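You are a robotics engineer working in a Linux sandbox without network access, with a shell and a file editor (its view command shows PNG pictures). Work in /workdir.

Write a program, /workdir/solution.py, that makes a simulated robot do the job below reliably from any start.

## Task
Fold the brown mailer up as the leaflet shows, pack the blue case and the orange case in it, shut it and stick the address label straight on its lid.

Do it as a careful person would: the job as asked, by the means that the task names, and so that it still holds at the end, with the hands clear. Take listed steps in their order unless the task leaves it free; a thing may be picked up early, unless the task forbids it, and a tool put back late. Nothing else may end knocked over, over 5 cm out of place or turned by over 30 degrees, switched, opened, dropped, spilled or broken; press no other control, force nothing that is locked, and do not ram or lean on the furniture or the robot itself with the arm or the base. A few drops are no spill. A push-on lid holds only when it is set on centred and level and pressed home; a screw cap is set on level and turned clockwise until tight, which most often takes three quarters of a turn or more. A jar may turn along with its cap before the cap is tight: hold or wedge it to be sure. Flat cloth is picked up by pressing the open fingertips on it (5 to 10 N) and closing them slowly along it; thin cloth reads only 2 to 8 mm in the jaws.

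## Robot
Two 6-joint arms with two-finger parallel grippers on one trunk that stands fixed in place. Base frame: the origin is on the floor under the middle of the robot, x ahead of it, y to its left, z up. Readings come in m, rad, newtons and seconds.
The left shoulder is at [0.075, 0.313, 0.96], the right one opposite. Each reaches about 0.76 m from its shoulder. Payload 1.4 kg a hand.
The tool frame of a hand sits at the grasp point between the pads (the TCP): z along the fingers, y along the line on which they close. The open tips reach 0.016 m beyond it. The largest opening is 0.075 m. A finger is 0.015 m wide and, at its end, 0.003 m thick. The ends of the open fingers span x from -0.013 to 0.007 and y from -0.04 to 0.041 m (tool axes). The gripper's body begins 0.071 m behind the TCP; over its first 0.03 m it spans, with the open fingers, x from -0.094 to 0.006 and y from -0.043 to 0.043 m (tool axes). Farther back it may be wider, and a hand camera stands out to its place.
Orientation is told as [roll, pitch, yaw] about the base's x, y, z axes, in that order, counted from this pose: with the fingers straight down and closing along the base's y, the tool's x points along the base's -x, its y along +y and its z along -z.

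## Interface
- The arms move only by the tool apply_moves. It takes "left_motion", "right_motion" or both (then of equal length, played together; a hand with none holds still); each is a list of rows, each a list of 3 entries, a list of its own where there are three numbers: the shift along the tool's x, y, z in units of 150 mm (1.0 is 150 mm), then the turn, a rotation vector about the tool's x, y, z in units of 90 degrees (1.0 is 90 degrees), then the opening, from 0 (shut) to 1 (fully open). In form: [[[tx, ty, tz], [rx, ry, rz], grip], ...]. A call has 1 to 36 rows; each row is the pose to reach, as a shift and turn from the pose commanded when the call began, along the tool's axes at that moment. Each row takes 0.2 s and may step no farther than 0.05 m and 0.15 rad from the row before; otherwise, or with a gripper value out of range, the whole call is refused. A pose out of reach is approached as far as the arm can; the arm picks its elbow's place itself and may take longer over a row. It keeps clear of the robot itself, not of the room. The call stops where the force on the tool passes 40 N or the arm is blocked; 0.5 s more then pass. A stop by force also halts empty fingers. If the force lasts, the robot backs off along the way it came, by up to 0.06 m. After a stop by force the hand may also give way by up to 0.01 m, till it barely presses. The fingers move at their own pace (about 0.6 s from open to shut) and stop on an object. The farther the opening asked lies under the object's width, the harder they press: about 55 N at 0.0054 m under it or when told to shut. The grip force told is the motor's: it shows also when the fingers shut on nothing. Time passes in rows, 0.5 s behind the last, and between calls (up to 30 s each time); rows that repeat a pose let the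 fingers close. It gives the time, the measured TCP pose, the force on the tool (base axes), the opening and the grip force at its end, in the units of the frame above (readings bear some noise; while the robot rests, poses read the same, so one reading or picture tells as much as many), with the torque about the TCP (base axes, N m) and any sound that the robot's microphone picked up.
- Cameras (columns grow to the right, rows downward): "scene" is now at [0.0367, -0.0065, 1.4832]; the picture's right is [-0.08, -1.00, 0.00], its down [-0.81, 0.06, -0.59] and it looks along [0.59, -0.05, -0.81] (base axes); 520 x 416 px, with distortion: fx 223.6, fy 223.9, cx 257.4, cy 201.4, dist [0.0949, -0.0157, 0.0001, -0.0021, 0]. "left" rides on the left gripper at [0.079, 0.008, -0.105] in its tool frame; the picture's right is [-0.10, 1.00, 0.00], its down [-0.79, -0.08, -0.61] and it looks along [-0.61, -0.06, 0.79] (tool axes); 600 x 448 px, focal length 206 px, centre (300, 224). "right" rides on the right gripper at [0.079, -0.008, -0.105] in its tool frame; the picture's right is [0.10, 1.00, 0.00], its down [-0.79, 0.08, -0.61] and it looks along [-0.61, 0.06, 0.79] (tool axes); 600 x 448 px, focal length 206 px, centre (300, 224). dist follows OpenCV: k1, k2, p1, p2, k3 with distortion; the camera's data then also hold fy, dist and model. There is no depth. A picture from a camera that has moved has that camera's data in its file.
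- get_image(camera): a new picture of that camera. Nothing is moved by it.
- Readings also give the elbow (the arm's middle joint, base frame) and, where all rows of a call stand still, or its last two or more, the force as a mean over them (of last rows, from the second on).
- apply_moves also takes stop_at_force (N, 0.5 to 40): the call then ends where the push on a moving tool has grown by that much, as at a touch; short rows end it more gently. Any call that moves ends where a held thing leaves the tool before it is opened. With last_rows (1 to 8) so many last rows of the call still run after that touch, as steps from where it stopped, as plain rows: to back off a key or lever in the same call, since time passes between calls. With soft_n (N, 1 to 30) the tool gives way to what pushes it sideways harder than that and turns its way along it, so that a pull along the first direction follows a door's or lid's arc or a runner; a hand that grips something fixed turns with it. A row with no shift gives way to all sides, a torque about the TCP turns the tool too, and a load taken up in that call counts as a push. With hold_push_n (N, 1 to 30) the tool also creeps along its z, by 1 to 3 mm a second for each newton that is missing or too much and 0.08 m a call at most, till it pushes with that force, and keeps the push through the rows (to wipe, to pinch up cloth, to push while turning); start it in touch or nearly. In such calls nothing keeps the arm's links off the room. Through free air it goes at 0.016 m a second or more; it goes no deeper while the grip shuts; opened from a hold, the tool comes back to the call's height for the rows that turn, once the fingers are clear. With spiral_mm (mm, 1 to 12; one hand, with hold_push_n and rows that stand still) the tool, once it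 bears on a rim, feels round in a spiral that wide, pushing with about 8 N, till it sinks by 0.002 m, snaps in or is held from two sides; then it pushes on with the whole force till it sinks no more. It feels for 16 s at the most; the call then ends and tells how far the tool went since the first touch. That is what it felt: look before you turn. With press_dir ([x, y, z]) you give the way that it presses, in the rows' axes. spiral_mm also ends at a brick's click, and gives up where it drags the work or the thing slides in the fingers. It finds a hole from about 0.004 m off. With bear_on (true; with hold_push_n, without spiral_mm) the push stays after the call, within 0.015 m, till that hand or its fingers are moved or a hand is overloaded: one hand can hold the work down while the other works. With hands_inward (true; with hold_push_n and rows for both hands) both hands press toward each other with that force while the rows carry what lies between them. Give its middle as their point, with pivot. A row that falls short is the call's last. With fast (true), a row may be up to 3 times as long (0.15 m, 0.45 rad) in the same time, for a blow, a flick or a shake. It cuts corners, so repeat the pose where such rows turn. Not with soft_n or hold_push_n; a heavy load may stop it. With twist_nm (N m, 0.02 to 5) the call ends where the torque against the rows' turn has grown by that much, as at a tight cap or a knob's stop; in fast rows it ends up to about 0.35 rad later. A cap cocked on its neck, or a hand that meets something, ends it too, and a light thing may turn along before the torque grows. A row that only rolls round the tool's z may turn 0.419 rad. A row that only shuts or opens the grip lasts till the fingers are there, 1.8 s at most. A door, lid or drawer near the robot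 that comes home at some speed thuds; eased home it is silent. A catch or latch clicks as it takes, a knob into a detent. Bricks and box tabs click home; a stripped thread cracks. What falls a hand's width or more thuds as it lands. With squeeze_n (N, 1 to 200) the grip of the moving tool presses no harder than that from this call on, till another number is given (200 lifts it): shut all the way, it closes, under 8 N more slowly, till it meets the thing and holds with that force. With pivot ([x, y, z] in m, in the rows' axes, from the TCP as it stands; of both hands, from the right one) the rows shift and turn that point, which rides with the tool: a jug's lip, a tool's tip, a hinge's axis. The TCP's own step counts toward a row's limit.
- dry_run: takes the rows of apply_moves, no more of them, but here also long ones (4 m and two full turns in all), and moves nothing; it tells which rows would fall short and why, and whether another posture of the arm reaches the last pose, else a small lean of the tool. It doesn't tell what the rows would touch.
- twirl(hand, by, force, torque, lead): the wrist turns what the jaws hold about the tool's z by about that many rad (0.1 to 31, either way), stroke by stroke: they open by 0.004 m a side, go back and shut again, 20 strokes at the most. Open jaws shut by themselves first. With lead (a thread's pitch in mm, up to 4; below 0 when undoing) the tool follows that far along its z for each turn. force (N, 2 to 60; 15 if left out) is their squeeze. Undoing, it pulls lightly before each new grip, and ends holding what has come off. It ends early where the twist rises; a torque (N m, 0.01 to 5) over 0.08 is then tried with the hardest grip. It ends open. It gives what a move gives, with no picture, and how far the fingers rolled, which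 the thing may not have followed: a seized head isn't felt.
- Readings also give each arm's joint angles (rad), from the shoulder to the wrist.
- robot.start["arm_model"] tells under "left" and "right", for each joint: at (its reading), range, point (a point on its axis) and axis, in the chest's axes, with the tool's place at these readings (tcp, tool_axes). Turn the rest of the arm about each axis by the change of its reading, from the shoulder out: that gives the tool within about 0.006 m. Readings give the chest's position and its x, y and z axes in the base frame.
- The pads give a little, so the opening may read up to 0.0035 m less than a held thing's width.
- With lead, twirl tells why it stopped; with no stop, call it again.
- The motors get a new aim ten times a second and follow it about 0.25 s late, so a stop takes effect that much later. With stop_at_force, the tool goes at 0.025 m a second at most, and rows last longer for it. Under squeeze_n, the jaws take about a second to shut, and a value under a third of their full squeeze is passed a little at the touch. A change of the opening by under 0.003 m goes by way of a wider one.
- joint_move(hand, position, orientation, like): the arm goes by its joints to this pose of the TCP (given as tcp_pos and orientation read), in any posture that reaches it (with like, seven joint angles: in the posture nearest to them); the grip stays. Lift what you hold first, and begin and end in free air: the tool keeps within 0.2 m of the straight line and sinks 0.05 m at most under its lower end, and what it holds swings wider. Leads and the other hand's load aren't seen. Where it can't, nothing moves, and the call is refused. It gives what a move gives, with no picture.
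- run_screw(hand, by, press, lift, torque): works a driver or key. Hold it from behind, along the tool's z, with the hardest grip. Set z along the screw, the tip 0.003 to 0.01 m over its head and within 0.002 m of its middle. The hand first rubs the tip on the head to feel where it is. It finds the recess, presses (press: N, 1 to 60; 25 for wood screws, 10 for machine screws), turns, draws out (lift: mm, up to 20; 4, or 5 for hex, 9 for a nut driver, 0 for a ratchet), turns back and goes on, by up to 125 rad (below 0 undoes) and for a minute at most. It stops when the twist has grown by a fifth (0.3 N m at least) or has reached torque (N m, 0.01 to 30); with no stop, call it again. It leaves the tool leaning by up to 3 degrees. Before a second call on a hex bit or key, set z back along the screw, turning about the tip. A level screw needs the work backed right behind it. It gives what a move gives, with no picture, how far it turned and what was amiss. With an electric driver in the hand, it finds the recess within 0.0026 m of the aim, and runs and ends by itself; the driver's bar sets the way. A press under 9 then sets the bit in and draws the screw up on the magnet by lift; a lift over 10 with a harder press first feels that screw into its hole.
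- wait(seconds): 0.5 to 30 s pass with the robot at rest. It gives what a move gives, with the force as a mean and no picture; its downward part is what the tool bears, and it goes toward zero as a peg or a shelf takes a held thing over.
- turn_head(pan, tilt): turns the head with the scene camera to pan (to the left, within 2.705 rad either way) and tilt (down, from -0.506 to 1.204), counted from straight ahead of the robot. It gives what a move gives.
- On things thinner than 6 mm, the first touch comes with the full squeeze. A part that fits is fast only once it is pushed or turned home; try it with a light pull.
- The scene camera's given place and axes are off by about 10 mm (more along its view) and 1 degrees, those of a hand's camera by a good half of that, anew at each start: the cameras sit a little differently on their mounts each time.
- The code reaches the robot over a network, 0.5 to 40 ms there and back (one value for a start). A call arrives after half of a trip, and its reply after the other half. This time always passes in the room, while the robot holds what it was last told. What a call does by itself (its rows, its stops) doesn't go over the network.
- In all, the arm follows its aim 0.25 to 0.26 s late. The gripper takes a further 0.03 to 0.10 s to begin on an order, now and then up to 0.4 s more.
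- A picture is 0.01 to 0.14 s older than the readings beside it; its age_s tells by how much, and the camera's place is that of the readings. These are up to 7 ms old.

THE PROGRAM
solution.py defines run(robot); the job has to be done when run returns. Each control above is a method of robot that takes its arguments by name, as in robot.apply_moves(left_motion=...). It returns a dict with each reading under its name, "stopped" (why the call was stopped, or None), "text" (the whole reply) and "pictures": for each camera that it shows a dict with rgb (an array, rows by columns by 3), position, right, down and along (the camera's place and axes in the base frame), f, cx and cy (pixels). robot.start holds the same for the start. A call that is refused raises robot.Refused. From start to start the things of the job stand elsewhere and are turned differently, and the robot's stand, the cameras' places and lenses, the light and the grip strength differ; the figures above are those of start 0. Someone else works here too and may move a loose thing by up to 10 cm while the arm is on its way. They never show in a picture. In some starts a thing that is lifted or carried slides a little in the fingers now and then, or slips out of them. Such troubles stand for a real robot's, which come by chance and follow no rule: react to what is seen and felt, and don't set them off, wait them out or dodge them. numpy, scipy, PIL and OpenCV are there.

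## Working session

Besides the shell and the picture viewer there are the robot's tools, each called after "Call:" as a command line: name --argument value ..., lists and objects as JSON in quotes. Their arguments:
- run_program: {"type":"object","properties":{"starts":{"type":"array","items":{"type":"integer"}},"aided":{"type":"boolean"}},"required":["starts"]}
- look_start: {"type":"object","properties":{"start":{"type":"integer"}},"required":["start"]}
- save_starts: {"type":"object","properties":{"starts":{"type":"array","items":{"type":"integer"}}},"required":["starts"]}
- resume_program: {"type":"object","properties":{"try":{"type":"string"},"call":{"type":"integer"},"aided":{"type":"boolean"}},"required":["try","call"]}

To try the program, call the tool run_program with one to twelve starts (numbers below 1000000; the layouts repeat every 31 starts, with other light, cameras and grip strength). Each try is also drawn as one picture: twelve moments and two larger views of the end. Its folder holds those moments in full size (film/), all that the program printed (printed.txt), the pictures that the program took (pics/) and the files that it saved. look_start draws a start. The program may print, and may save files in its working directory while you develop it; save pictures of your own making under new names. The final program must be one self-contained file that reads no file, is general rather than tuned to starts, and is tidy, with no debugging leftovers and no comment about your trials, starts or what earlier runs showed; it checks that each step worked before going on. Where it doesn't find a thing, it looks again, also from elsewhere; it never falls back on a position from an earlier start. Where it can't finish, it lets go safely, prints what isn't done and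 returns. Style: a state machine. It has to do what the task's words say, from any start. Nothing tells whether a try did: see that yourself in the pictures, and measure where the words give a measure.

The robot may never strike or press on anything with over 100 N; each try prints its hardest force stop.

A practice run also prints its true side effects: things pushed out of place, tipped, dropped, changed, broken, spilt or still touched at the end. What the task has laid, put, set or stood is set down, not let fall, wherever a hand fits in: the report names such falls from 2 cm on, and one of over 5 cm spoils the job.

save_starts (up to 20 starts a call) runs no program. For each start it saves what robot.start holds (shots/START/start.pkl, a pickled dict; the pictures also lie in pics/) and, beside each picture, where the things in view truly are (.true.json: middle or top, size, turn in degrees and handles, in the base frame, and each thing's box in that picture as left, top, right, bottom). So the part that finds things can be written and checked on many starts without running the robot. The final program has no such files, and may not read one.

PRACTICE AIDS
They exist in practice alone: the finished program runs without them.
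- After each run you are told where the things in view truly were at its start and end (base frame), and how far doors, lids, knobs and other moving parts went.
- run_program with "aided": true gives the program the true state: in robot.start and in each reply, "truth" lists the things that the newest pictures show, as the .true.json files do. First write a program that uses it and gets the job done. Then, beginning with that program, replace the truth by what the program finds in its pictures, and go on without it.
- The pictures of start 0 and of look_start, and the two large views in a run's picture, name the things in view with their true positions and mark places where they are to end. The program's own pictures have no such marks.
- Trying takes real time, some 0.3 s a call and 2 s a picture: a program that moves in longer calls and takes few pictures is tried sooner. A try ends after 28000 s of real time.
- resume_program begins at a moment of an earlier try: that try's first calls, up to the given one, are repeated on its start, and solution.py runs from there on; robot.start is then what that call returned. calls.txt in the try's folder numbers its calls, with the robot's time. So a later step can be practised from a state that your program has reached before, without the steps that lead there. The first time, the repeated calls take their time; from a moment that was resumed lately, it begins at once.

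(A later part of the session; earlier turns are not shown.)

```bash
cd /workdir && cat src/j_job.py
```

```text
# ---------------------------------------------------------------- the job, as a state machine

# For each state that sorts things out after a failure, the states that it serves.
REVIEWS = {
    "look_round": (),
    "review_blank": ("clear_cases", "slide_blank", "pinch_side", "take_front"),
    "review_front": ("raise_floor", "crease_back", "stand_front"),
    "review_side": ("fold_ears", "lift_side", "roll_side", "seat_side", "swap_hands"),
    "review_box": ("place_box", "pack", "fold_wings", "bend_flap", "tuck_lid", "press_lid", "check_lid", "open_lid"),
    "review_label": ("take_label", "stick_label", "smooth_label")}
TRIES = 4
PARTS = ("left side", "right side", "blue case", "orange case", "lid", "label")


class Job(Skills):
    """Each state is a method that does one step, checks it and names the next state."""

    def __init__(self, robot):
        super().__init__(robot)
        self.grasp = FRONT_GRASP
        self.side = "left"
        self.presses = 0
        self.done, self.visits = set(), Counter()

    def work(self, state="look_round"):
        failures = Counter()
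        while state:
            dev_state(self, state)  #DEV
            self.visits[state] += 1
            try:
                state = getattr(self, state)()
            except (Trouble, self.robot.Refused) as trouble:
                dev_trouble(self, trouble)  #DEV
                failures[state, self.side] += 0.5 if isinstance(trouble, (Slipped, Moved)) else 1
                if failures[state, self.side] >= TRIES:
                    return self.give_up(trouble)
                state = next(review for review, states in REVIEWS.items() if state in (review, *states))

    def give_up(self, trouble):
        for _ in range(2):
            with suppress(Trouble, self.robot.Refused):
                self.clear_hands()
        note("GAVE UP")  #DEV
        print("Stopped, as %s. Not done: %s." % (trouble, ", ".join(part for part in PARTS if part not in self.done)))

    # ------------------------------------------------------------ getting ready

    def look_round(self):
        self.take(self.robot.turn_head(pan=0.0, tilt=1.0))
        self.park("right", "left")
        view = self.look()
        fit = self.find_blank(view, LOOSE)
        self.mailer = fit.thing
        if self.sight_blank(view) is None:
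            raise Trouble("the flat mailer isn't to be seen")
        self.survey(view)
        self.calibrate()
        for name in CASES:
            self.spot_case(name)
        self.park()
        self.survey(self.look())
        x, y, yaw = STATIONS["closing"][0]
        self.choose_label_hold([Mailer(x=x, y=y, yaw=yaw + turn) for turn in (-10, 0, 10)])
        for name in STATIONS:
            self.choose_station(name, but=CASES)
        return "clear_cases"

    def clear_cases(self):
        """Take the cases out of the room that the folding needs."""
        self.measure()
        for name in CASES:
            self.spot_case(name)
        balls = self.work_balls()
        for name in sorted(CASES, key=lambda name: self.cases[name]["x"]):
            room = (self.cases[name].distance(balls[:, :3]) - balls[:, 3]).min()
            if room < 0.012:
                self.move_case(name, balls, room)
        self.park()
        for name in CASES:
            self.spot_case(name)
        return "slide_blank"

    def slide_blank(self):
        self.measure()
        for _ in range(9):
            if apart(self.mailer, self.stations["scoop"]) < 0.014:
                return "pinch_side"
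            self.slide_stroke(self.slide_path()[1])
        raise Trouble("the blank doesn't slide to its place")

    def review_blank(self):
        self.clear_hands()
        self.mailer = Mailer(x=self.mailer["x"], y=self.mailer["y"], yaw=self.mailer["yaw"])
        return "clear_cases"

    # ------------------------------------------------------------ front and back wall

    def touch_end(self, m, tilt, grip):
        """Run the left hand's outer fingertip along the table up to the end of the left side. Gives the blank as it is felt there."""
        def way(r, **more):
            return end_way(m, 0, r, tilt, grip, **more)

        self.run("left", way(125, above=8), way(124, above=2), way(124, down=4), step=0.007, ramp=2)
        self.run("left", way(115, inward=4, down=4), step=0.007, ramp=1.5, rest=1)
        miss = m.own(self["left"].tip(finger_toward(way(0).R, -EZ))) + [FLOOR_X + 114, 0, 0]
        dev_side('touch %s' % miss)  #DEV
        x, y, z = m.at(np.clip(miss[0], -6, 6), 0, np.clip(miss[2], -4, 4))
        return m.but(x=x, y=y, z=z - TABLE)

    def scoop_side(self, m):
        """Curl the end up by the friction of a pad on its edge, till it stays off the table; then slide the pad under it and pinch."""
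        for tilt, lifts in ((10, (2, 10)), (14, (2, 10, 20, 31))):
            felt = self.touch_end(m, tilt, 0.55)
            self.run("left", end_way(felt, 0, 115, tilt, 0.55, inward=4), end_way(felt, 2, 115, tilt, 0.55, inward=4), step=0.005, ramp=1.5)
            self.run("left", *[end_way(felt, lift, 114, tilt, 0.55, inward=3.5, up=0.5) for lift in lifts[1:]], step=0.009, rest=len(lifts) // 2)
            dev_side('up')  #DEV
            self.run("left", end_way(felt, lifts[-1] / 3, 115, tilt, 0.55, inward=1.5), end_way(felt, lifts[-1] / 3, 127, tilt, 0.55), step=0.012)
            dev_side('off')  #DEV
        self.run("left", end_way(felt, 0, 125, 25, 0.36, above=4), end_way(felt, 0, 123, 25, 0.36, down=2), end_way(felt, 0, 114, 25, 0.36, inward=2.5, down=2), step=0.007, ramp=1.5)
        dev_side('in')  #DEV
        self.run("left", end_way(felt, 5, 112, 35, 0.36, inward=2.5), end_way(felt, 9, 106, 50, 0.36, inward=2.5), end_way(felt, 12, 96, 62, 0.3, inward=2.5, up=0.3), step=0.007, rest=1)
        dev_side('under')  #DEV
        R = self["left"].goal.R
        finger = finger_toward(R, -EZ)
        tip = self["left"].tip(finger)
        self.run("left", at_tip(tip, R, 0.3, finger, m.way(1, 0, 0.5)), at_tip(tip, R, 0.04, finger, 0.5 * EZ))
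        return self.shut("left")

    def pinch_side(self):
        """Work a finger under the end of the left side, which is limp enough for that, while the right hand holds the blank."""
        m = self.mailer
        point = m.at(40, -10, 3)
        R = self.best_axes("right", [(m, point + EZ * 0.001, end_way(m, 0, 123, 10, 0.6))], ("floor", "table"), m.R @ heading(-20, 62, 0, -1), (0, 15, 28, 40))
        self.go("left", end_way(m, 0, 123, 10, 0.6, above=25))
        self.go("right", at_tip(point + EZ * 0.025, R))
        m = self.confirm()
        self.press_on(at_tip(m.at(40, -10, 3), R), "right", 14)
        for _ in range(4):
            if self.scoop_side(m):
                break
            self.run("left", end_way(m, 12, 130, 50, 0.55), end_way(m, 6, 125, 10, 0.55), step=0.02)
        else:
            raise Trouble("the left hand doesn't get under the blank")
        self.lift_off("right")
        return "take_front"

    def take_front(self):
        """Lift the blank by its left side, and hand its front wall to the right hand."""
        self.park("right")
        self.mailer = hanging(self.stations["handover"])
        start, end = self["left"].goal, lifted_way(self.mailer)
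        self.run("left", start.but(EZ * 0.03), start.toward(end, 0.25).but(EZ * 0.02), end, step=0.02)
        self.wait(1)
        sway = {"x": 0.012, "y": 0.012, "yaw": 5, "roll": 5, "pitch": 5, "back": 2, "left outer": 6, "left inner": 8}
        self.go("right", front_way(self.measure(sway).but(front=4), FRONT_GRASP).back(0.055, 0.9))
        way = front_way(self.measure(sway).but(front=4), FRONT_GRASP)
        self.run("right", way.back(0.04, 0.9), way.but(grip=0.9), step=0.015)
        self.run("right", way.but(grip=0.16), rest=1)
        if not self.shut("right"):
            raise Trouble("the right hand missed the front wall")
        self.let_go("left", 0.6, 0.05)
        return "raise_floor"

    def measure_grasp(self, free):
        """See the mailer, and with it where the right hand holds the front wall."""
        R, t = self.measure(free).frames["front"]
        (x, y, _), fingers = (self["right"].tip() - t) @ R * 1000, self["right"].pose[1][:, 2] @ R
        self.grasp = x, -FLOOR_Y - y, np.degrees(np.arctan2(-fingers[0], fingers[1]))
        note("grasp", np.array(self.grasp))  #DEV

    def hold_front(self, *steps, **options):
        """Take the front wall through (mailer, push) pairs."""
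        self.run("right", *[front_way(m, self.grasp, push) for m, push in steps], **options)
        self.mailer = steps[-1][0]

    def raise_floor(self):
        """Stand the floor up about the back crease, while the left hand holds the back wall down."""
        self.hold_front((self.stations["raising"].but(plate=20, front=8, z=0.008), (0, 0)), step=0.015)
        self.mailer = self.stations["raising"].but(propped=1, pitch=-16, back=7, front=9)
        self.measure_grasp({"pitch": 4, "roll": 3, "front": 4, "back": 4})
        m = self.stations["raising"].but(plate=20, front=8)
        point = m.at(-25, 80, 3)
        scenes = [(m.but(plate=a), point + EZ * 0.001, front_way(m.but(plate=a), self.grasp)) for a in (20, 82)]
        R = self.best_axes("left", scenes, ("back", "lid", "table"), m.R @ aim(lean(15, 126), rot_z(200 * DEG)[:, 0]), (0, 15, 28, 40))
        self.go("left", at_tip(point + EZ * 0.04, R))
        self.run_both({"left": at_tip(point + EZ * 0.014, R), "right": front_way(m, self.grasp)}, step=0.012)
        self.press_on(at_tip(point, R), "left", 16)
        self.mailer = m.but(plate=22, front=5)
        self.measure_grasp({"plate": 3, "front": 4, "lid": 3})
        m = self.mailer.but(front=3, lid=0)
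        for plate in (35, 60, 82):
            c, s = np.cos(plate * DEG), np.sin(plate * DEG)
            self.hold_front((m.but(plate=plate), (2 * s + plate / 20 * c, 2 * c - plate / 20 * s)), step=0.015)
        self.lift_off("left", 0.02)
        self.done.add("floor")
        self.park("left")
        return "crease_back"

    def crease_back(self):
        """Turn the blank to where the right hand can bend the back crease right over, and then to where its sides are folded."""
        m, there = self.mailer.but(yaw=wrap(self.mailer["yaw"], 360), front=2), self.stations["creasing"]
        self.hold_front((m.but(plate=76, z=0.005), (0, 0)), *[(spun(m, there, t).but(plate=76 + 10 * t, z=0.008), (0, 0)) for t in np.linspace(0, 1, 7)])
        for plate, push in ((88, (0, -2)), (95, (1.5, -6)), (108, (1, -6)), (120, (0, -6)), (132, (-1, -5)), (143, (-1.5, -4))):
            self.hold_front((there.but(plate=plate), push), step=0.012)
        self.hold_front((there.but(plate=151), (-1.5, -4)))
        self.wait(20)
        self.done.add("back")
        self.hold_front((there.but(plate=120), (0, -3)), (there.but(plate=100, z=0.008), (0, 0)))
        m = self.stations["left"]
        self.hold_front(*[(swung_back(there, m, t), (0, 0)) for t in np.linspace(0, 1, 6)])
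        return "stand_front"

    def stand_front(self):
        """Lay the floor on the table, which leaves the back wall standing, and fold the front wall up."""
        m = self.mailer.but({name: self.stations["left"][name] for name in ("x", "y", "z", "yaw", "roll", "pitch", "plate", "back")})
        self.hold_front((m.but(plate=36, front=4, z=0.004), (0, 0)), (m.but(plate=20, front=24), (0, -2)),
                        (m.but(front=52), (0, -3)), (m.but(front=75), (0, -4)), (m.but(front=88), (0, -5)), step=0.015)
        self.fold(back=78, front=87)
        self.measure_grasp({"back": 8, "lid": 3, "front": 3})
        return "fold_ears"

    def review_front(self):
        """Take the front wall again if it was lost and stands off the table."""
        self.withdraw("left")
        if not self["right"].holds:
            self.withdraw("right")
            self.fold(z=0, roll=0, pitch=0, propped=0)
            stances = [{"plate": 0, "back": 0}] + [{"plate": a * on_lid, "back": a * (1 - on_lid)} for a in (25, 50, 75) for on_lid in (0, 1)]
            m = self.measure({"plate": 8, "back": 8, "front": 10}, [stances, [{"front": a} for a in (0, 30, 55)]])
            way = front_way(m, FRONT_GRASP)
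            if way.tip[2] < TABLE + 0.012:
                return "review_blank"
            self.go("right", way.back(0.05, 0.5))
            self.run("right", way.but(grip=0.5), step=0.015)
            if not self.shut("right"):
                raise Trouble("the right hand missed the front wall")
            self.grasp = FRONT_GRASP
        return "stand_front" if "back" in self.done else "crease_back" if "floor" in self.done else "raise_floor"

    # ------------------------------------------------------------ the sides

    def fold_ears(self):
        """Fold in the two ears of a side, while the other hand presses the box onto the table."""
        hand, s = self.side, -SIDE[self.side]
        self.run(OTHER[hand], self[OTHER[hand]].goal.but(push=-12 * EZ), ramp=4)
        for wall, k, spot in (("back", 1, (35, 17)), ("front", -1, (31, 27))):
            ear = "%s %s ear" % (hand, wall)
            if ear not in self.done:
                usual = aim(lean(40, 90 - 90 * s - 25 * k * s), -s * EX)
                self.overbend(hand, ear, (s * (EAR_X + spot[0]), k * (FLOOR_Y + spot[1])), 158, 40 / spot[0], usual,
                              (20, 30, 40, 50, 60), [self.mailer.but(back=92)] * (wall == "back"))
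                self.done.add(ear)
        self.measure({"back": 5, "lid": 3})
        return "lift_side"

    def lift_side(self):
        """Tip the box with the other hand, so that a fingertip gets under a side that lies flat, and set it down again."""
        m, hand, other = self.mailer, self.side, OTHER[self.side]
        self.clicked = False
        self.go(hand, side_way(m, hand, 0, 0, 60, r=76, y=-20, off=0, above=20))
        hold = self.ease(other)

        def tipped(share):
            if hand == "left":
                return hold.but(EZ * 0.04 * share)
            return turned(hold, m.at(-85, 0, 0), m.way(0, -12 * DEG * share, 0)).but(push=-3 * EZ)

        self.run(other, tipped(1), step=0.02)
        self.run(hand, side_way(m, hand, 0, 0, 60, r=36, y=-20, off=0, above=13), step=0.015)
        lifts = [side_way(m, hand, 20, 0, 60, y=-16, press=1), side_way(m, hand, 25, 0, 59, press=1.3), side_way(m, hand, 30, 0, 56, press=1.3)]
        self.run_both({hand: lifts, other: [tipped(0.5), hold, hold.but(push=-14 * EZ)]}, step=0.012, ramp=5)
        self.fold(side_folds(hand, 30, 0))
        m = self.measure({"back": 4, hand + " outer": 10, hand + " inner": 8})
        if m[hand + " outer"] < 9:
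            raise Trouble("the fingertip didn't get under the %s side" % hand)
        self.run(hand, side_way(m, hand, 50, 0, 42, press=1.2), step=0.012)
        if hand == "left":
            self.stand_side(rest=3)
            self.run(hand, side_way(m, hand, 60, 0, 30), side_way(m, hand, 35, 0, 50), side_way(m, hand, 35, 0, 50, r=80), step=0.015)
< truncated lines 282-442 >
... 60), 0.8)
            droop = np.clip(flap_slope(m) / 30 - 3, 0, 1)
            return way.but(m.way(0, -0.005, -0.008) * droop, 0.8 + 0.15 * droop)

        self.go(hand, opened(self.mailer).back(0.06))
        m = self.confirm({"back": 3, "lid": 4, "flap": 8})
        self.run(hand, opened(m), step=0.015)
        tilt = np.clip(flap_slope(m), 20, 60)
        bend = tilt - flap_slope(m)
        self.fold(lid=m["lid"] + 0.35 * bend, flap=m["flap"] + 0.65 * bend)
        if not self.shut(hand, 40, flap_grip(self.mailer, hand, x, tilt)):
            raise Trouble("the %s hand missed the tuck flap" % hand)
        if self.mailer["lid"] < 20:
            self.run(hand, flap_grip(self.mailer, hand, x, tilt, push=(0, -3)))

    def measure_lid(self):
        """See the box with its lid standing open, and how far its wings are folded."""
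        wings = [hand + " wing" for hand in HANDS]
        return self.measure({"back": 3, "lid": 4, "flap": 8} | dict.fromkeys(wings, 10),
                            [[{wing: angle} for angle in (0, 30, 60, 95)] for wing in wings])

    def fold_wings(self):
        """Fold each wing of the lid in, while the other hand steadies the lid by its tuck flap."""
        for turn, hand in enumerate(("right", "left") * 3):
            s, wing = -SIDE[hand], hand + " wing"
            enough = 92 if turn < 4 else 84
            before = self.measure_lid()
            if before[wing] < enough:
                self.hold_flap(OTHER[hand], -25 * s)
                m = self.measure({"back": 3, "lid": 5, "flap": 8})
                self.overbend(hand, wing, (s * (LID_X + 32), 160), 178, 2.2, aim(lean(60, 90 - 100 * s), -s * EX), (30, 45, 60, 75),
                              counter=self[OTHER[hand]].goal.but(push=m.way(0, -3.5, -3)))
                self.park(hand)
                self.let_go(OTHER[hand], 0.8, 0.07)
                self.fold(back=83, lid=0, flap=max(8, before["flap"]))
                self.park()
            elif self.mailer[OTHER[hand] + " wing"] >= enough:
                self.fold(WINGS_IN)
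                return "tuck_lid" if self.visits["open_lid"] and self.mailer["flap"] > 35 else "bend_flap"
        raise Trouble("the lid's wings don't stay folded")

    def bend_flap(self):
        """Crease the tuck flap with the right hand."""
        self.hold_flap("right", BENDING_X)
        m = self.mailer.but(back=81)
        for lid, tilt in ((-4, 35), (-14, 55), (-18, 72), (-20, 87)):
            if tilt > flap_slope(m):
                self.run("right", flap_grip(m.but(lid=lid, flap=tilt + 9 - lid), "right", BENDING_X, tilt, push=(0.7, -2.5)), step=0.015)
        self.wait(3)
        self.run("right", flap_grip(m.but(back=83, lid=0, flap=62), "right", BENDING_X, 55), step=0.02)
        self.let_go("right", 0.8, 0.07)
        self.fold(back=83, lid=0, flap=56)
        self.park("right")
        self.measure({"back": 3, "lid": 4, "flap": 10})
        return "tuck_lid"

    def fork_flap(self):
        """Bend the tuck flap down with one of the left fingertips and bring the other one up behind the lid.
        Gives how firm the flap has proved: its crease goes limp if the lid has to be opened again."""
        def standing(m):
            return m.but(back=83, lid=max(0, m["back"] + m["lid"] - 83), flap=56)

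        bend, firmnesses = (104, (0.3, 0.55, 0.8, 1.0)) if self.visits["open_lid"] else (110, (1.0, 1.2))
        self.go("left", flap_press(standing(self.mailer), 15, 1, off=25))
        m = standing(self.confirm({"back": 3, "lid": 4, "flap": 8}))
        self.run("left", flap_press(m, 5, 1, off=4), step=0.01)
        for lid, flap, tilt, grip, press, down in ((5, 72, 5, 1, 0.3, 1.5), (8, 95, 0, 0.9, 1, 2)):
            way = flap_press(m.but(lid=m["lid"] + lid, flap=flap), tilt, grip, press=press, down=down)
            self.run("left", way.but(push=way.push * firmnesses[0]), step=0.01)
        way = flap_press(m.but(lid=m["lid"] + 8, flap=bend), 0, 0.65, press=1.2, down=1.9)
        for firm in firmnesses:
            self.run("left", way.but(push=way.push * firm), step=0.01)
            if self["left"].tip()[2] < way.tip[2] + 0.004:
                break
        self.mailer = m.but(back=84, lid=m["lid"] + 9, flap=bend + 2)
        self.run("left", *[flap_span(self.mailer, 0, grip, force * firm) for grip, force in ((0.55, 2.4), (0.47, 1.8), (FORK, 1.4))], rest=1)
        _, behind, below = (self["left"].goal.tip - self["left"].tip()) @ m.R
        if behind > 0.007 and below < -0.002 or self["left"].gap > 0.037:
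            self.fold(lid=m["lid"] + 5, flap=50)
            raise Trouble("the tuck flap doesn't bend")
        return firm

    def tuck_lid(self):
        """Keep the flap bent between the left fingertips and bring the lid down, till the right hand takes it over."""
        self.presses = 0
        firm = self.fork_flap()
        m, inward = self.mailer, 1.5 * firm
        for back, lid, tilt in ((87, 18, 5), (89, 27, 11), (90, 36, 18), (90, 45, 25), (90, 54, 33), (90, 63, 43), (90, 71, 52)):
            m = m.but(back=back, lid=max(lid, m["lid"]))
            self.run("left", flap_span(m, tilt, FORK, inward, firm * (1.3 - lid / 150)), step=0.01)
            if lid > 40 and self.lag("left") > 0.025:
                self.fold(back=86, lid=lid - 15, flap=80)
                raise Trouble("the lid catches on the box")
            bearing = -self["left"].exerted() @ m.frames["lid"][0][:, 1]
            inward = np.clip(inward + 0.4 * (2.2 * firm - bearing), 0, 2.5 * firm)
        self.run("left", flap_span(m.but(lid=74, flap=92), 50, 0.48, 0, 0.5), rest=1)
        self.mailer = m.but(back=83, lid=84, flap=86)
        self.meet_lid()
        self.run("left", self["left"].goal.back(0.02), self["left"].goal.back(0.05).but(EZ * 0.02), step=0.01)
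        self.park("left")
        return "press_lid"

    def meet_lid(self):
        self.go("right", lid_press(self.mailer, off=25), margin=0.005)
        self.run("right", lid_press(self.mailer, off=4), lid_press(self.mailer, press=3), step=0.008)

    def press_lid(self):
        """Press the lid home with the right hand, and draw it toward the front wall, which seats the flap."""
        if self.parked("right"):
            self.meet_lid()
        m = self.mailer.but(back=83)
        self.run("right", *[lid_press(m.but(lid=lid), press=force) for lid, force in ((90, 3), (95, 4), (98, 6))], step=0.008, rest=1)
        way = self["right"].goal
        self.run("right", way.but(m.way(0, -0.008, 0), push=m.way(0, -2.5, -7)), step=0.004, rest=2)
        self.wait(10)
        self.presses += 1
        self.lift_off("right", 0.05)
        self.fold(SHUT)
        self.park()
        return "check_lid"

    def check_lid(self):
        """Look at the lid from the side, to see whether it has stayed down."""
        m = self.measure({"back": 3})
        view = self.peer("left", m.at(0, -10, 58), m.at(-215, -45, 125))
        stances = [{"lid": lid, "flap": flap} for lid in range(0, 61, 15) for flap in (0, 25, 55, 85)]
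        stances += [{"lid": lid, "flap": 90} for lid in (75, 90)]
        seen = self.measure({"z": 0.004, "back": 2, "lid": 6, "flap": 10}, [stances], view)
        gaping = 180 - seen["back"] - seen["lid"]
        self.mailer = m.but({name: seen[name] for name in ("back", "lid", "flap")})
        self.park("left")
        self.done.discard("lid")
        if 4.5 < gaping < 18 and self.presses < 3:
            return "press_lid"
        if gaping > 12:
            return "open_lid" if gaping < 72 else "fold_wings"
        self.done.add("lid")
        self.presses = 0
        self.fold(SHUT)
        return None if "label" in self.done else "take_label"

    def open_lid(self):
        """Raise a lid that its flap doesn't hold and straighten the flap, with the left hand bearing on the box."""
        if self.visits["open_lid"] > 2 * TRIES:
            raise Trouble("the lid doesn't stay shut")
        self.presses = 0
        rest = at_tip(self.mailer.at(-80, -30, 58), self.mailer.R @ across("left", 25, 38))
        self.go("left", rest.but(EZ * 0.02), margin=0.008)
        self.press_on(rest, "left", 9)
        self.hold_flap("right", BENDING_X)
        m = self.mailer
        tilt = flap_slope(m)

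        def way(lid):
            return flap_grip(m.but(back=83, lid=lid, flap=tilt + 7 - lid), "right", BENDING_X, tilt)

        self.run("right", *[way(lid) for lid in np.linspace(m["back"] + m["lid"] - 83, -14, 7)], step=0.012)
        self.wait(10)
        self.run("right", flap_grip(m.but(back=83, lid=8, flap=24), "right", BENDING_X, 25), step=0.015, rest=8)
        self.run("right", flap_grip(m.but(back=83, lid=5, flap=48), "right", BENDING_X, 46), step=0.015)
        self.let_go("right", 0.8, 0.07)
        self.fold(back=83, lid=5, flap=50)
        self.lift_off("left", 0.02)
        self.park()
        return "check_lid"

    def review_box(self):
        """See how the box stands, and fetch it if it has been moved to where the hands have no room."""
        self.clear_hands()
        if self.visits["tuck_lid"]:
            self.measure({"back": 3, "lid": 6, "flap": 12}, [[{"lid": angle} for angle in (0, 20, 40, 55, 90)]])
            return "check_lid"
        m = self.measure({"back": 3, "lid": 6, "flap": 12})
        if apart(m, self.stations["closing"]) > 0.025 and self.station_room("closing", m) < 0.002:
            self.take_side()
            return "place_box"
        return "fold_wings" if self.done >= {name + " case" for name in CASES} else "pack"

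    # ------------------------------------------------------------ the label

    def take_label(self):
        """Pinch the end of the label that stands out from the feeder, and peel it off upward."""
        self.find_label(self.look())
        self.choose_label_hold([self.mailer])

        def way(y, z, grip):
            return label_way(self.label, self.label_hold, (0, y, z), grip, self.label_rise)

        self.go("right", way(-62, 13, 0.5))
        fit = Fit(self.label, [self.look("right")], {"x": 0.004, "y": 0.004, "yaw": 3}, "bright")
        note("label", self.label, fit); compare(self)  #DEV
        if fit.share > 0.7 and apart(fit.thing, self.label) < 0.015:
            self.set_label(fit.thing)
        else:
            before = self.label
            self.find_label(self.look())
            if apart(before, self.label) > 0.01:
                raise Moved("the label has been moved")
        rise = self.label_rise * DEG
        self.run("right", way(-24, 1, 0.5), step=0.01)
        self.shut("right", 20, way(-11 - 13 * np.cos(rise), 13 * np.sin(rise), 0))
        self.run("right", *[way(y, z, 0) for y, z in ((-22, 15), (-20, 25), (-14, 45), (-10, 75))], step=0.005)
        return "stick_label"

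    def sight_label(self):
        """Hold the label over the lid and look at both. Gives the box as the right hand has to take it to be, for the label to land right."""
        m = self.measure()
        self.go("right", label_way(m, self.label_hold, (LABEL_X, LABEL_PINCH, 110), 0, 30))
        x, y, z = m.at(LABEL_X, LABEL_PINCH + 24 * np.cos(30 * DEG), 110 - 24 * np.sin(30 * DEG))
        usual = Label(x=x, y=y, z=z - TABLE, yaw=m["yaw"], pitch=-30)
        view = self.peer("left", usual.middle, usual.middle + m.way(-0.07, 0.01, 0.19))
        m = self.measure(view=view)
        rough, _ = search(view, usual, view.evidence("bright"), range(-24, 25, 6), (x - 0.025, x + 0.025), (y - 0.025, y + 0.025), z - TABLE, 0.002)
        fit = Fit(rough, [view], {"x": 0.003, "y": 0.003, "z": 0.003, "yaw": 4, "pitch": 4}, "paper")
        note("held label", usual, fit, TRUTH.get("address label"))  #DEV
        if fit.count < 15 or fit.share < 0.5:
            raise Trouble("the right hand doesn't hold the label")
        turn = fit.thing["yaw"] - usual["yaw"]
        pinch = m.at(LABEL_X, LABEL_PINCH, 0) + usual.at(0, -24, 0) - fit.thing.at(0, -24, 0)
        return m.placed((LABEL_X, LABEL_PINCH), pinch, m["yaw"] - turn)

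    def stick_label(self):
        """Lay the label on the lid, hold it there with the left hand, let it go and smooth it down."""
        aimed = self.sight_label()
        m = self.mailer

        def way(y, z, rise=25, grip=0.0, down=0):
            return label_way(aimed, self.label_hold, (LABEL_X, LABEL_PINCH + y, z), grip, rise, down)

        def wipe(y, z, down=0):
            return wipe_way(m, LABEL_X, y, z, down)

        self.run("right", way(0, 110, 30), way(0, 95, 30), way(-1, 87, 30), step=0.006)
        self.run("right", way(-5, 76, 27), way(-6, 67), way(-6, 62, down=1), step=0.004, rest=1)
        self.go("left", wipe(23, 85), margin=0.008)
        self.run("left", wipe(23, 64), wipe(23, 58, 2), wipe(23, 58, 6), step=0.006, rest=1)
        self.run("right", way(-6, 67, grip=0.16), rest=1, squeeze_n=200)
        self.run("right", way(-27, 68, grip=0.16), way(-38, 80, grip=0.16), step=0.004)
        self.park("right")
        self.run("left", wipe(-2, 58, 6), wipe(-28, 58, 6), step=0.006)
        self.lift_off("left", 0.05)
        self.park()
        return "smooth_label"

    def smooth_label(self):
        """See that the label lies on the lid, and press its corners on."""
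        m = self.measure()
        view = self.peer("left", m.at(0, 0, 58), m.at(-70, -10, 250))
        m = self.measure(view=view)
        x, y, z = m.at(LABEL_X, 0, 58)
        rough, filled = search(view, Label(x=x, y=y, z=z - TABLE, yaw=m["yaw"]), view.evidence("bright"), range(-40, 41, 8),
                               (x - 0.035, x + 0.035), (y - 0.05, y + 0.05), z - TABLE, 0.002)
        fit = Fit(rough, [view], {"x": 0.003, "y": 0.003, "yaw": 4}, "paper")
        note("stuck label %.2f" % filled, fit, m.own(fit.thing.middle), fit.thing["yaw"] - m["yaw"]); dev_label()  #DEV
        if filled < 0.4 or fit.share < 0.6:
            raise Trouble("the label doesn't lie on the lid")
        corners = [m.own(fit.thing.at(x, y, 0))[:2] for x, y in ((-15, 24), (15, 24), (15, -24), (-15, -24))]
        self.go("left", wipe_way(m, *corners[0], 85), margin=0.008)
        for x, y in corners:
            self.run("left", *[wipe_way(m, x, y, z, down) for z, down in ((72, 0), (62, 0), (58, 2), (58, 6))], step=0.008, rest=1)
            self.run("left", wipe_way(m, x, y, 58), wipe_way(m, x, y, 72), step=0.008, ramp=3)
        self.lift_off("left")
        self.park()
        dev_label()  #DEV
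        self.done.add("label")
        return "check_lid"

    def review_label(self):
        """See whether the label is still on its feeder, in the right hand or on the lid."""
        self.withdraw("left")
        if not self.parked("right"):
            self.lift_off("right", 0.04)
            self.go("right", PARK["right"].but(grip=self["right"].goal.grip))
        with suppress(Trouble):
            self.find_label(self.look())
            return "take_label"
        return "smooth_label" if self["right"].goal.grip else "stick_label"
```

```bash
cd /workdir && sed -n 280,445p src/j_job.py
```

```text
            self.stand_side(rest=3)
            self.run(hand, side_way(m, hand, 60, 0, 30), side_way(m, hand, 35, 0, 50), side_way(m, hand, 35, 0, 50, r=80), step=0.015)
            self.fold(side_folds(hand, 50, 0))
            self.nudge_back()
            self.meet_side()
        return "roll_side"

    def stand_side(self, **options):
        m, hand = self.mailer, self.side
        self.run(hand, side_way(m, hand, 70, 0, 25, press=1.3), side_way(m, hand, 90, 5, 10, press=1.5), step=0.012, **options)

    def meet_side(self):
        """Bring a fingertip to the outside of a side that stands off the table."""
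        m, hand = self.mailer, self.side
        outer, rolled = m[hand + " outer"], m[hand + " top"] + m[hand + " inner"]
        if rolled > 45:
            self.go(hand, side_way(m, hand, outer, rolled, 0, r=42, off=25, grip=0.6))
            self.run(hand, side_way(m, hand, outer, rolled, 0, r=42, off=0, grip=0.6, pull=(-1, -2)), step=0.012)
            self.run(hand, roll_way(m, hand, rolled - 10, 42, 2, (-2, -2.5)), step=0.012)
        else:
            self.go(hand, side_way(m, hand, outer - 15, 0, 50, r=80))
            self.run(hand, side_way(m, hand, outer - 15, 0, 50))
            self.run(hand, side_way(m, hand, 50, 0, 42, press=1.2), step=0.012)

    def nudge_back(self):
        """Push the back wall upright by the lid's left wing; it has sagged since it was creased."""
        m = self.mailer
        states = [m.but(back=angle) for angle in (m["back"] - 10, m["back"], 86, 100)]
        spots = [state.on("left wing", -104, 160, -6) for state in states]
        scenes = [(max(state, m, key=lambda m: m["back"]), point, None) for state, (point, _) in zip(states, spots)]
        R = self.best_axes("left", scenes, ("left wing",), m.R @ aim(lean(45, 170), -EY), (20, 30, 40, 50, 60, 72))
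        ways = [at_tip(point, R, push=Q[:, 2] * force) for (point, Q), force in zip(spots, (0, 0.2, 0.5, 0.8))]
        self.go("left", ways[0])
        self.run("left", *ways[1:], step=0.015, rest=2)
        self.run("left", ways[2].back(0), ways[1].back(0), ways[1].toward(ways[0], 0.5).back(0), step=0.015)
        self.fold(back=85)

    def roll_side(self):
        """Roll the inner wall of a side over the ears and down into the box."""
        m, hand = self.mailer, self.side
        begun = m[hand + " top"] + m[hand + " inner"]
        if begun <= 45:
            self.stand_side()
            self.run(hand, side_way(m, hand, 92, 30, 5, r=36, off=4, press=2), step=0.012)
        for rolled, r, outside, pull in ((60, 34, 4, (-2, -2)), (80, 34, 18, (-1.5, -3)), (95, 34, 16, (-1.5, -3.5)),
                                         (112, 34, 12, (-1.5, -4)), (128, 35, 2, (-1, -4)), (150, 39, 2, (0, -2)), (162, 44, 2, (0, -1))):
            if begun <= 45:
                self.run(hand, roll_way(m, hand, rolled, r, outside, pull), step=0.012)
            elif rolled > begun - 10:
                self.run(hand, roll_way(m, hand, rolled, max(r, 42), 2, pull), step=0.012)
        self.fold(side_done(hand))
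        return "seat_side"

    def seat_side(self):
        """Squeeze a rolled side lightly and stroke it downward, till the tab of its inner wall clicks into the floor."""
        hand = self.side
        way = side_grip(self.mailer, hand).but(EZ * 0.003)
        for squeeze, lift in ((20, 0), (35, 0.002), (50, 0.004)):
            self.run(hand, way.but(EZ * lift), rest=6, squeeze_n=squeeze, step=0.005)
            width = self[hand].gap
            note('grip', self.reply[hand + '_grip_force'])  #DEV
            if width < 0.0105:
                break
            self.run(hand, way.but(EZ * lift, width / OPENING + 0.12), rest=1)
        if not 0.005 < width < 0.014 or self.lag(hand) > 0.025:
            raise Trouble("the %s side didn't roll over" % hand)
        for _ in range(7):
            light = way.but(EZ * 0.004, width / OPENING)
            self.run(hand, way.but(grip=0.18), way.but(EZ * 0.007, 0.18), light, rest=3, squeeze_n=200)
            before = self[hand].tip()[2]
            self.move({hand: [light.but(push=-14 * EZ), light.but(-EZ * 0.014, push=-14 * EZ)]}, ramp=4, step=0.003, rest=2)
            slid = before - self[hand].tip()[2] > 0.007
            self.run(hand, light.but(-EZ * 0.011), ramp=8)
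            self.run(hand, way.but(-EZ * 0.007, 0.18), rest=1)
            if self.clicked and slid:
                break
            width += -0.0003 if slid else 0.0005
        self.run(hand, way.but(grip=0.18), step=0.005)
        if not self.clicked:
            raise Trouble("the tab of the %s side didn't click home" % hand)
        self.done.add(hand + " side")
        return "swap_hands" if hand == "left" else "place_box"

    def swap_hands(self):
        """Hold the box by its finished side, and carry it to where the right hand has room."""
        if not self.shut("left", 50, side_grip(self.mailer, "left"), (5, 16)):
            raise Trouble("the left hand didn't get hold of the side wall")
        self.side = "right"
        if not self.parked("right"):
            self.let_go("right", 0.25, 0.07)
            self.go("right", PARK["right"].but([0.05, 0.12, 0]))
        self.fold(front=83)
        self.carry_box(self.stations["right"])
        self.measure({"back": 3, "lid": 3})
        return "fold_ears"

    def review_side(self):
        """See how far a side has got, and take hold of the box again if it was lost."""
        hand, holder = self.side, OTHER[self.side]
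        self.withdraw(hand)
        if self[holder].holds:
            self.ease(holder)
        else:
            self.withdraw(holder)
        stages = [side_folds(hand, *folds) for folds in ((3, 0), (30, 0), (50, 0), (52, 60), (60, 110), (90, 180))]
        m = self.measure({"back": 6, "lid": 3, hand + " outer": 8, hand + " inner": 12}, [stages])
        if not self[holder].holds and hand + " side" not in self.done and hand == "left":
            return "review_front"
        if not self[holder].holds or hand + " side" in self.done:
            self.take_side()
            return "swap_hands"
        if hand + " front ear" not in self.done or m[hand + " outer"] < 25:
            return "fold_ears"
        self.clicked = m[hand + " top"] + m[hand + " inner"] > 150  # it stays rolled by itself only with its tab in
        if self.clicked:
            self.go(hand, side_grip(m, hand, 0.5).back(0.075))
            self.run(hand, side_grip(m, hand, 0.5).but(EZ * 0.003), step=0.015)
            return "seat_side"
        if hand == "left" and m["back"] < 82:
            self.nudge_back()
        self.meet_side()
        return "roll_side"

    # ------------------------------------------------------------ packing and closing

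    def place_box(self):
        """Carry the box to where it is packed and shut."""
        if not self.parked("right"):
            self.let_go("right", 0.4, 0.08)
            self.park("right")
        self.fold(BOXED)
        self.choose_station("closing", but=[name for name in CASES if name + " case" in self.done])
        self.carry_box(self.stations["closing"])
        self.let_go("left", 0.45, 0.08)
        return "pack"

    def pack(self):
        """Lay the cases side by side into the box."""
        for _ in range(6):
            self.park()
            self.measure({"back": 3, "lid": 3})
            view = self.look()
            inside = {name: self.case_in_box(name, view) for name in CASES}
            self.done -= {name + " case" for name in CASES}
            self.done |= {name + " case" for name in CASES if inside[name] is not None}
            outside = [name for name in CASES if inside[name] is None]
            if not outside:
                return "fold_wings"
            for name in outside:
                self.spot_case(name)
            name = max(outside, key=lambda name: self.case_hold(name, self.cases[name], [PACKING_LEAN])[2])
            room = self.case_hold(name, self.cases[name], [PACKING_LEAN])[2]
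            if room < 0.002:
                rim = rim_points(self.mailer)
                self.move_case(name, np.c_[rim, np.full(len(rim), 0.02)], room)
            taken = [x for x in inside.values() if x is not None]
            self.pack_case(name, -30 * np.sign(taken[0]) if taken else 30)
        raise Trouble("the cases don't stay in the box")

    def hold_flap(self, hand, x):
        """Pinch the tuck flap. The hand goes along with the lid as the pinch bends it, so that the box stays where it is."""
        def opened(m):
            way = flap_grip(m.but(flap=max(10, m["flap"])), hand, x, np.clip(flap_slope(m), 25, 60), 0.8)
            droop = np.clip(flap_slope(m) / 30 - 3, 0, 1)
            return way.but(m.way(0, -0.005, -0.008) * droop, 0.8 + 0.15 * droop)
```

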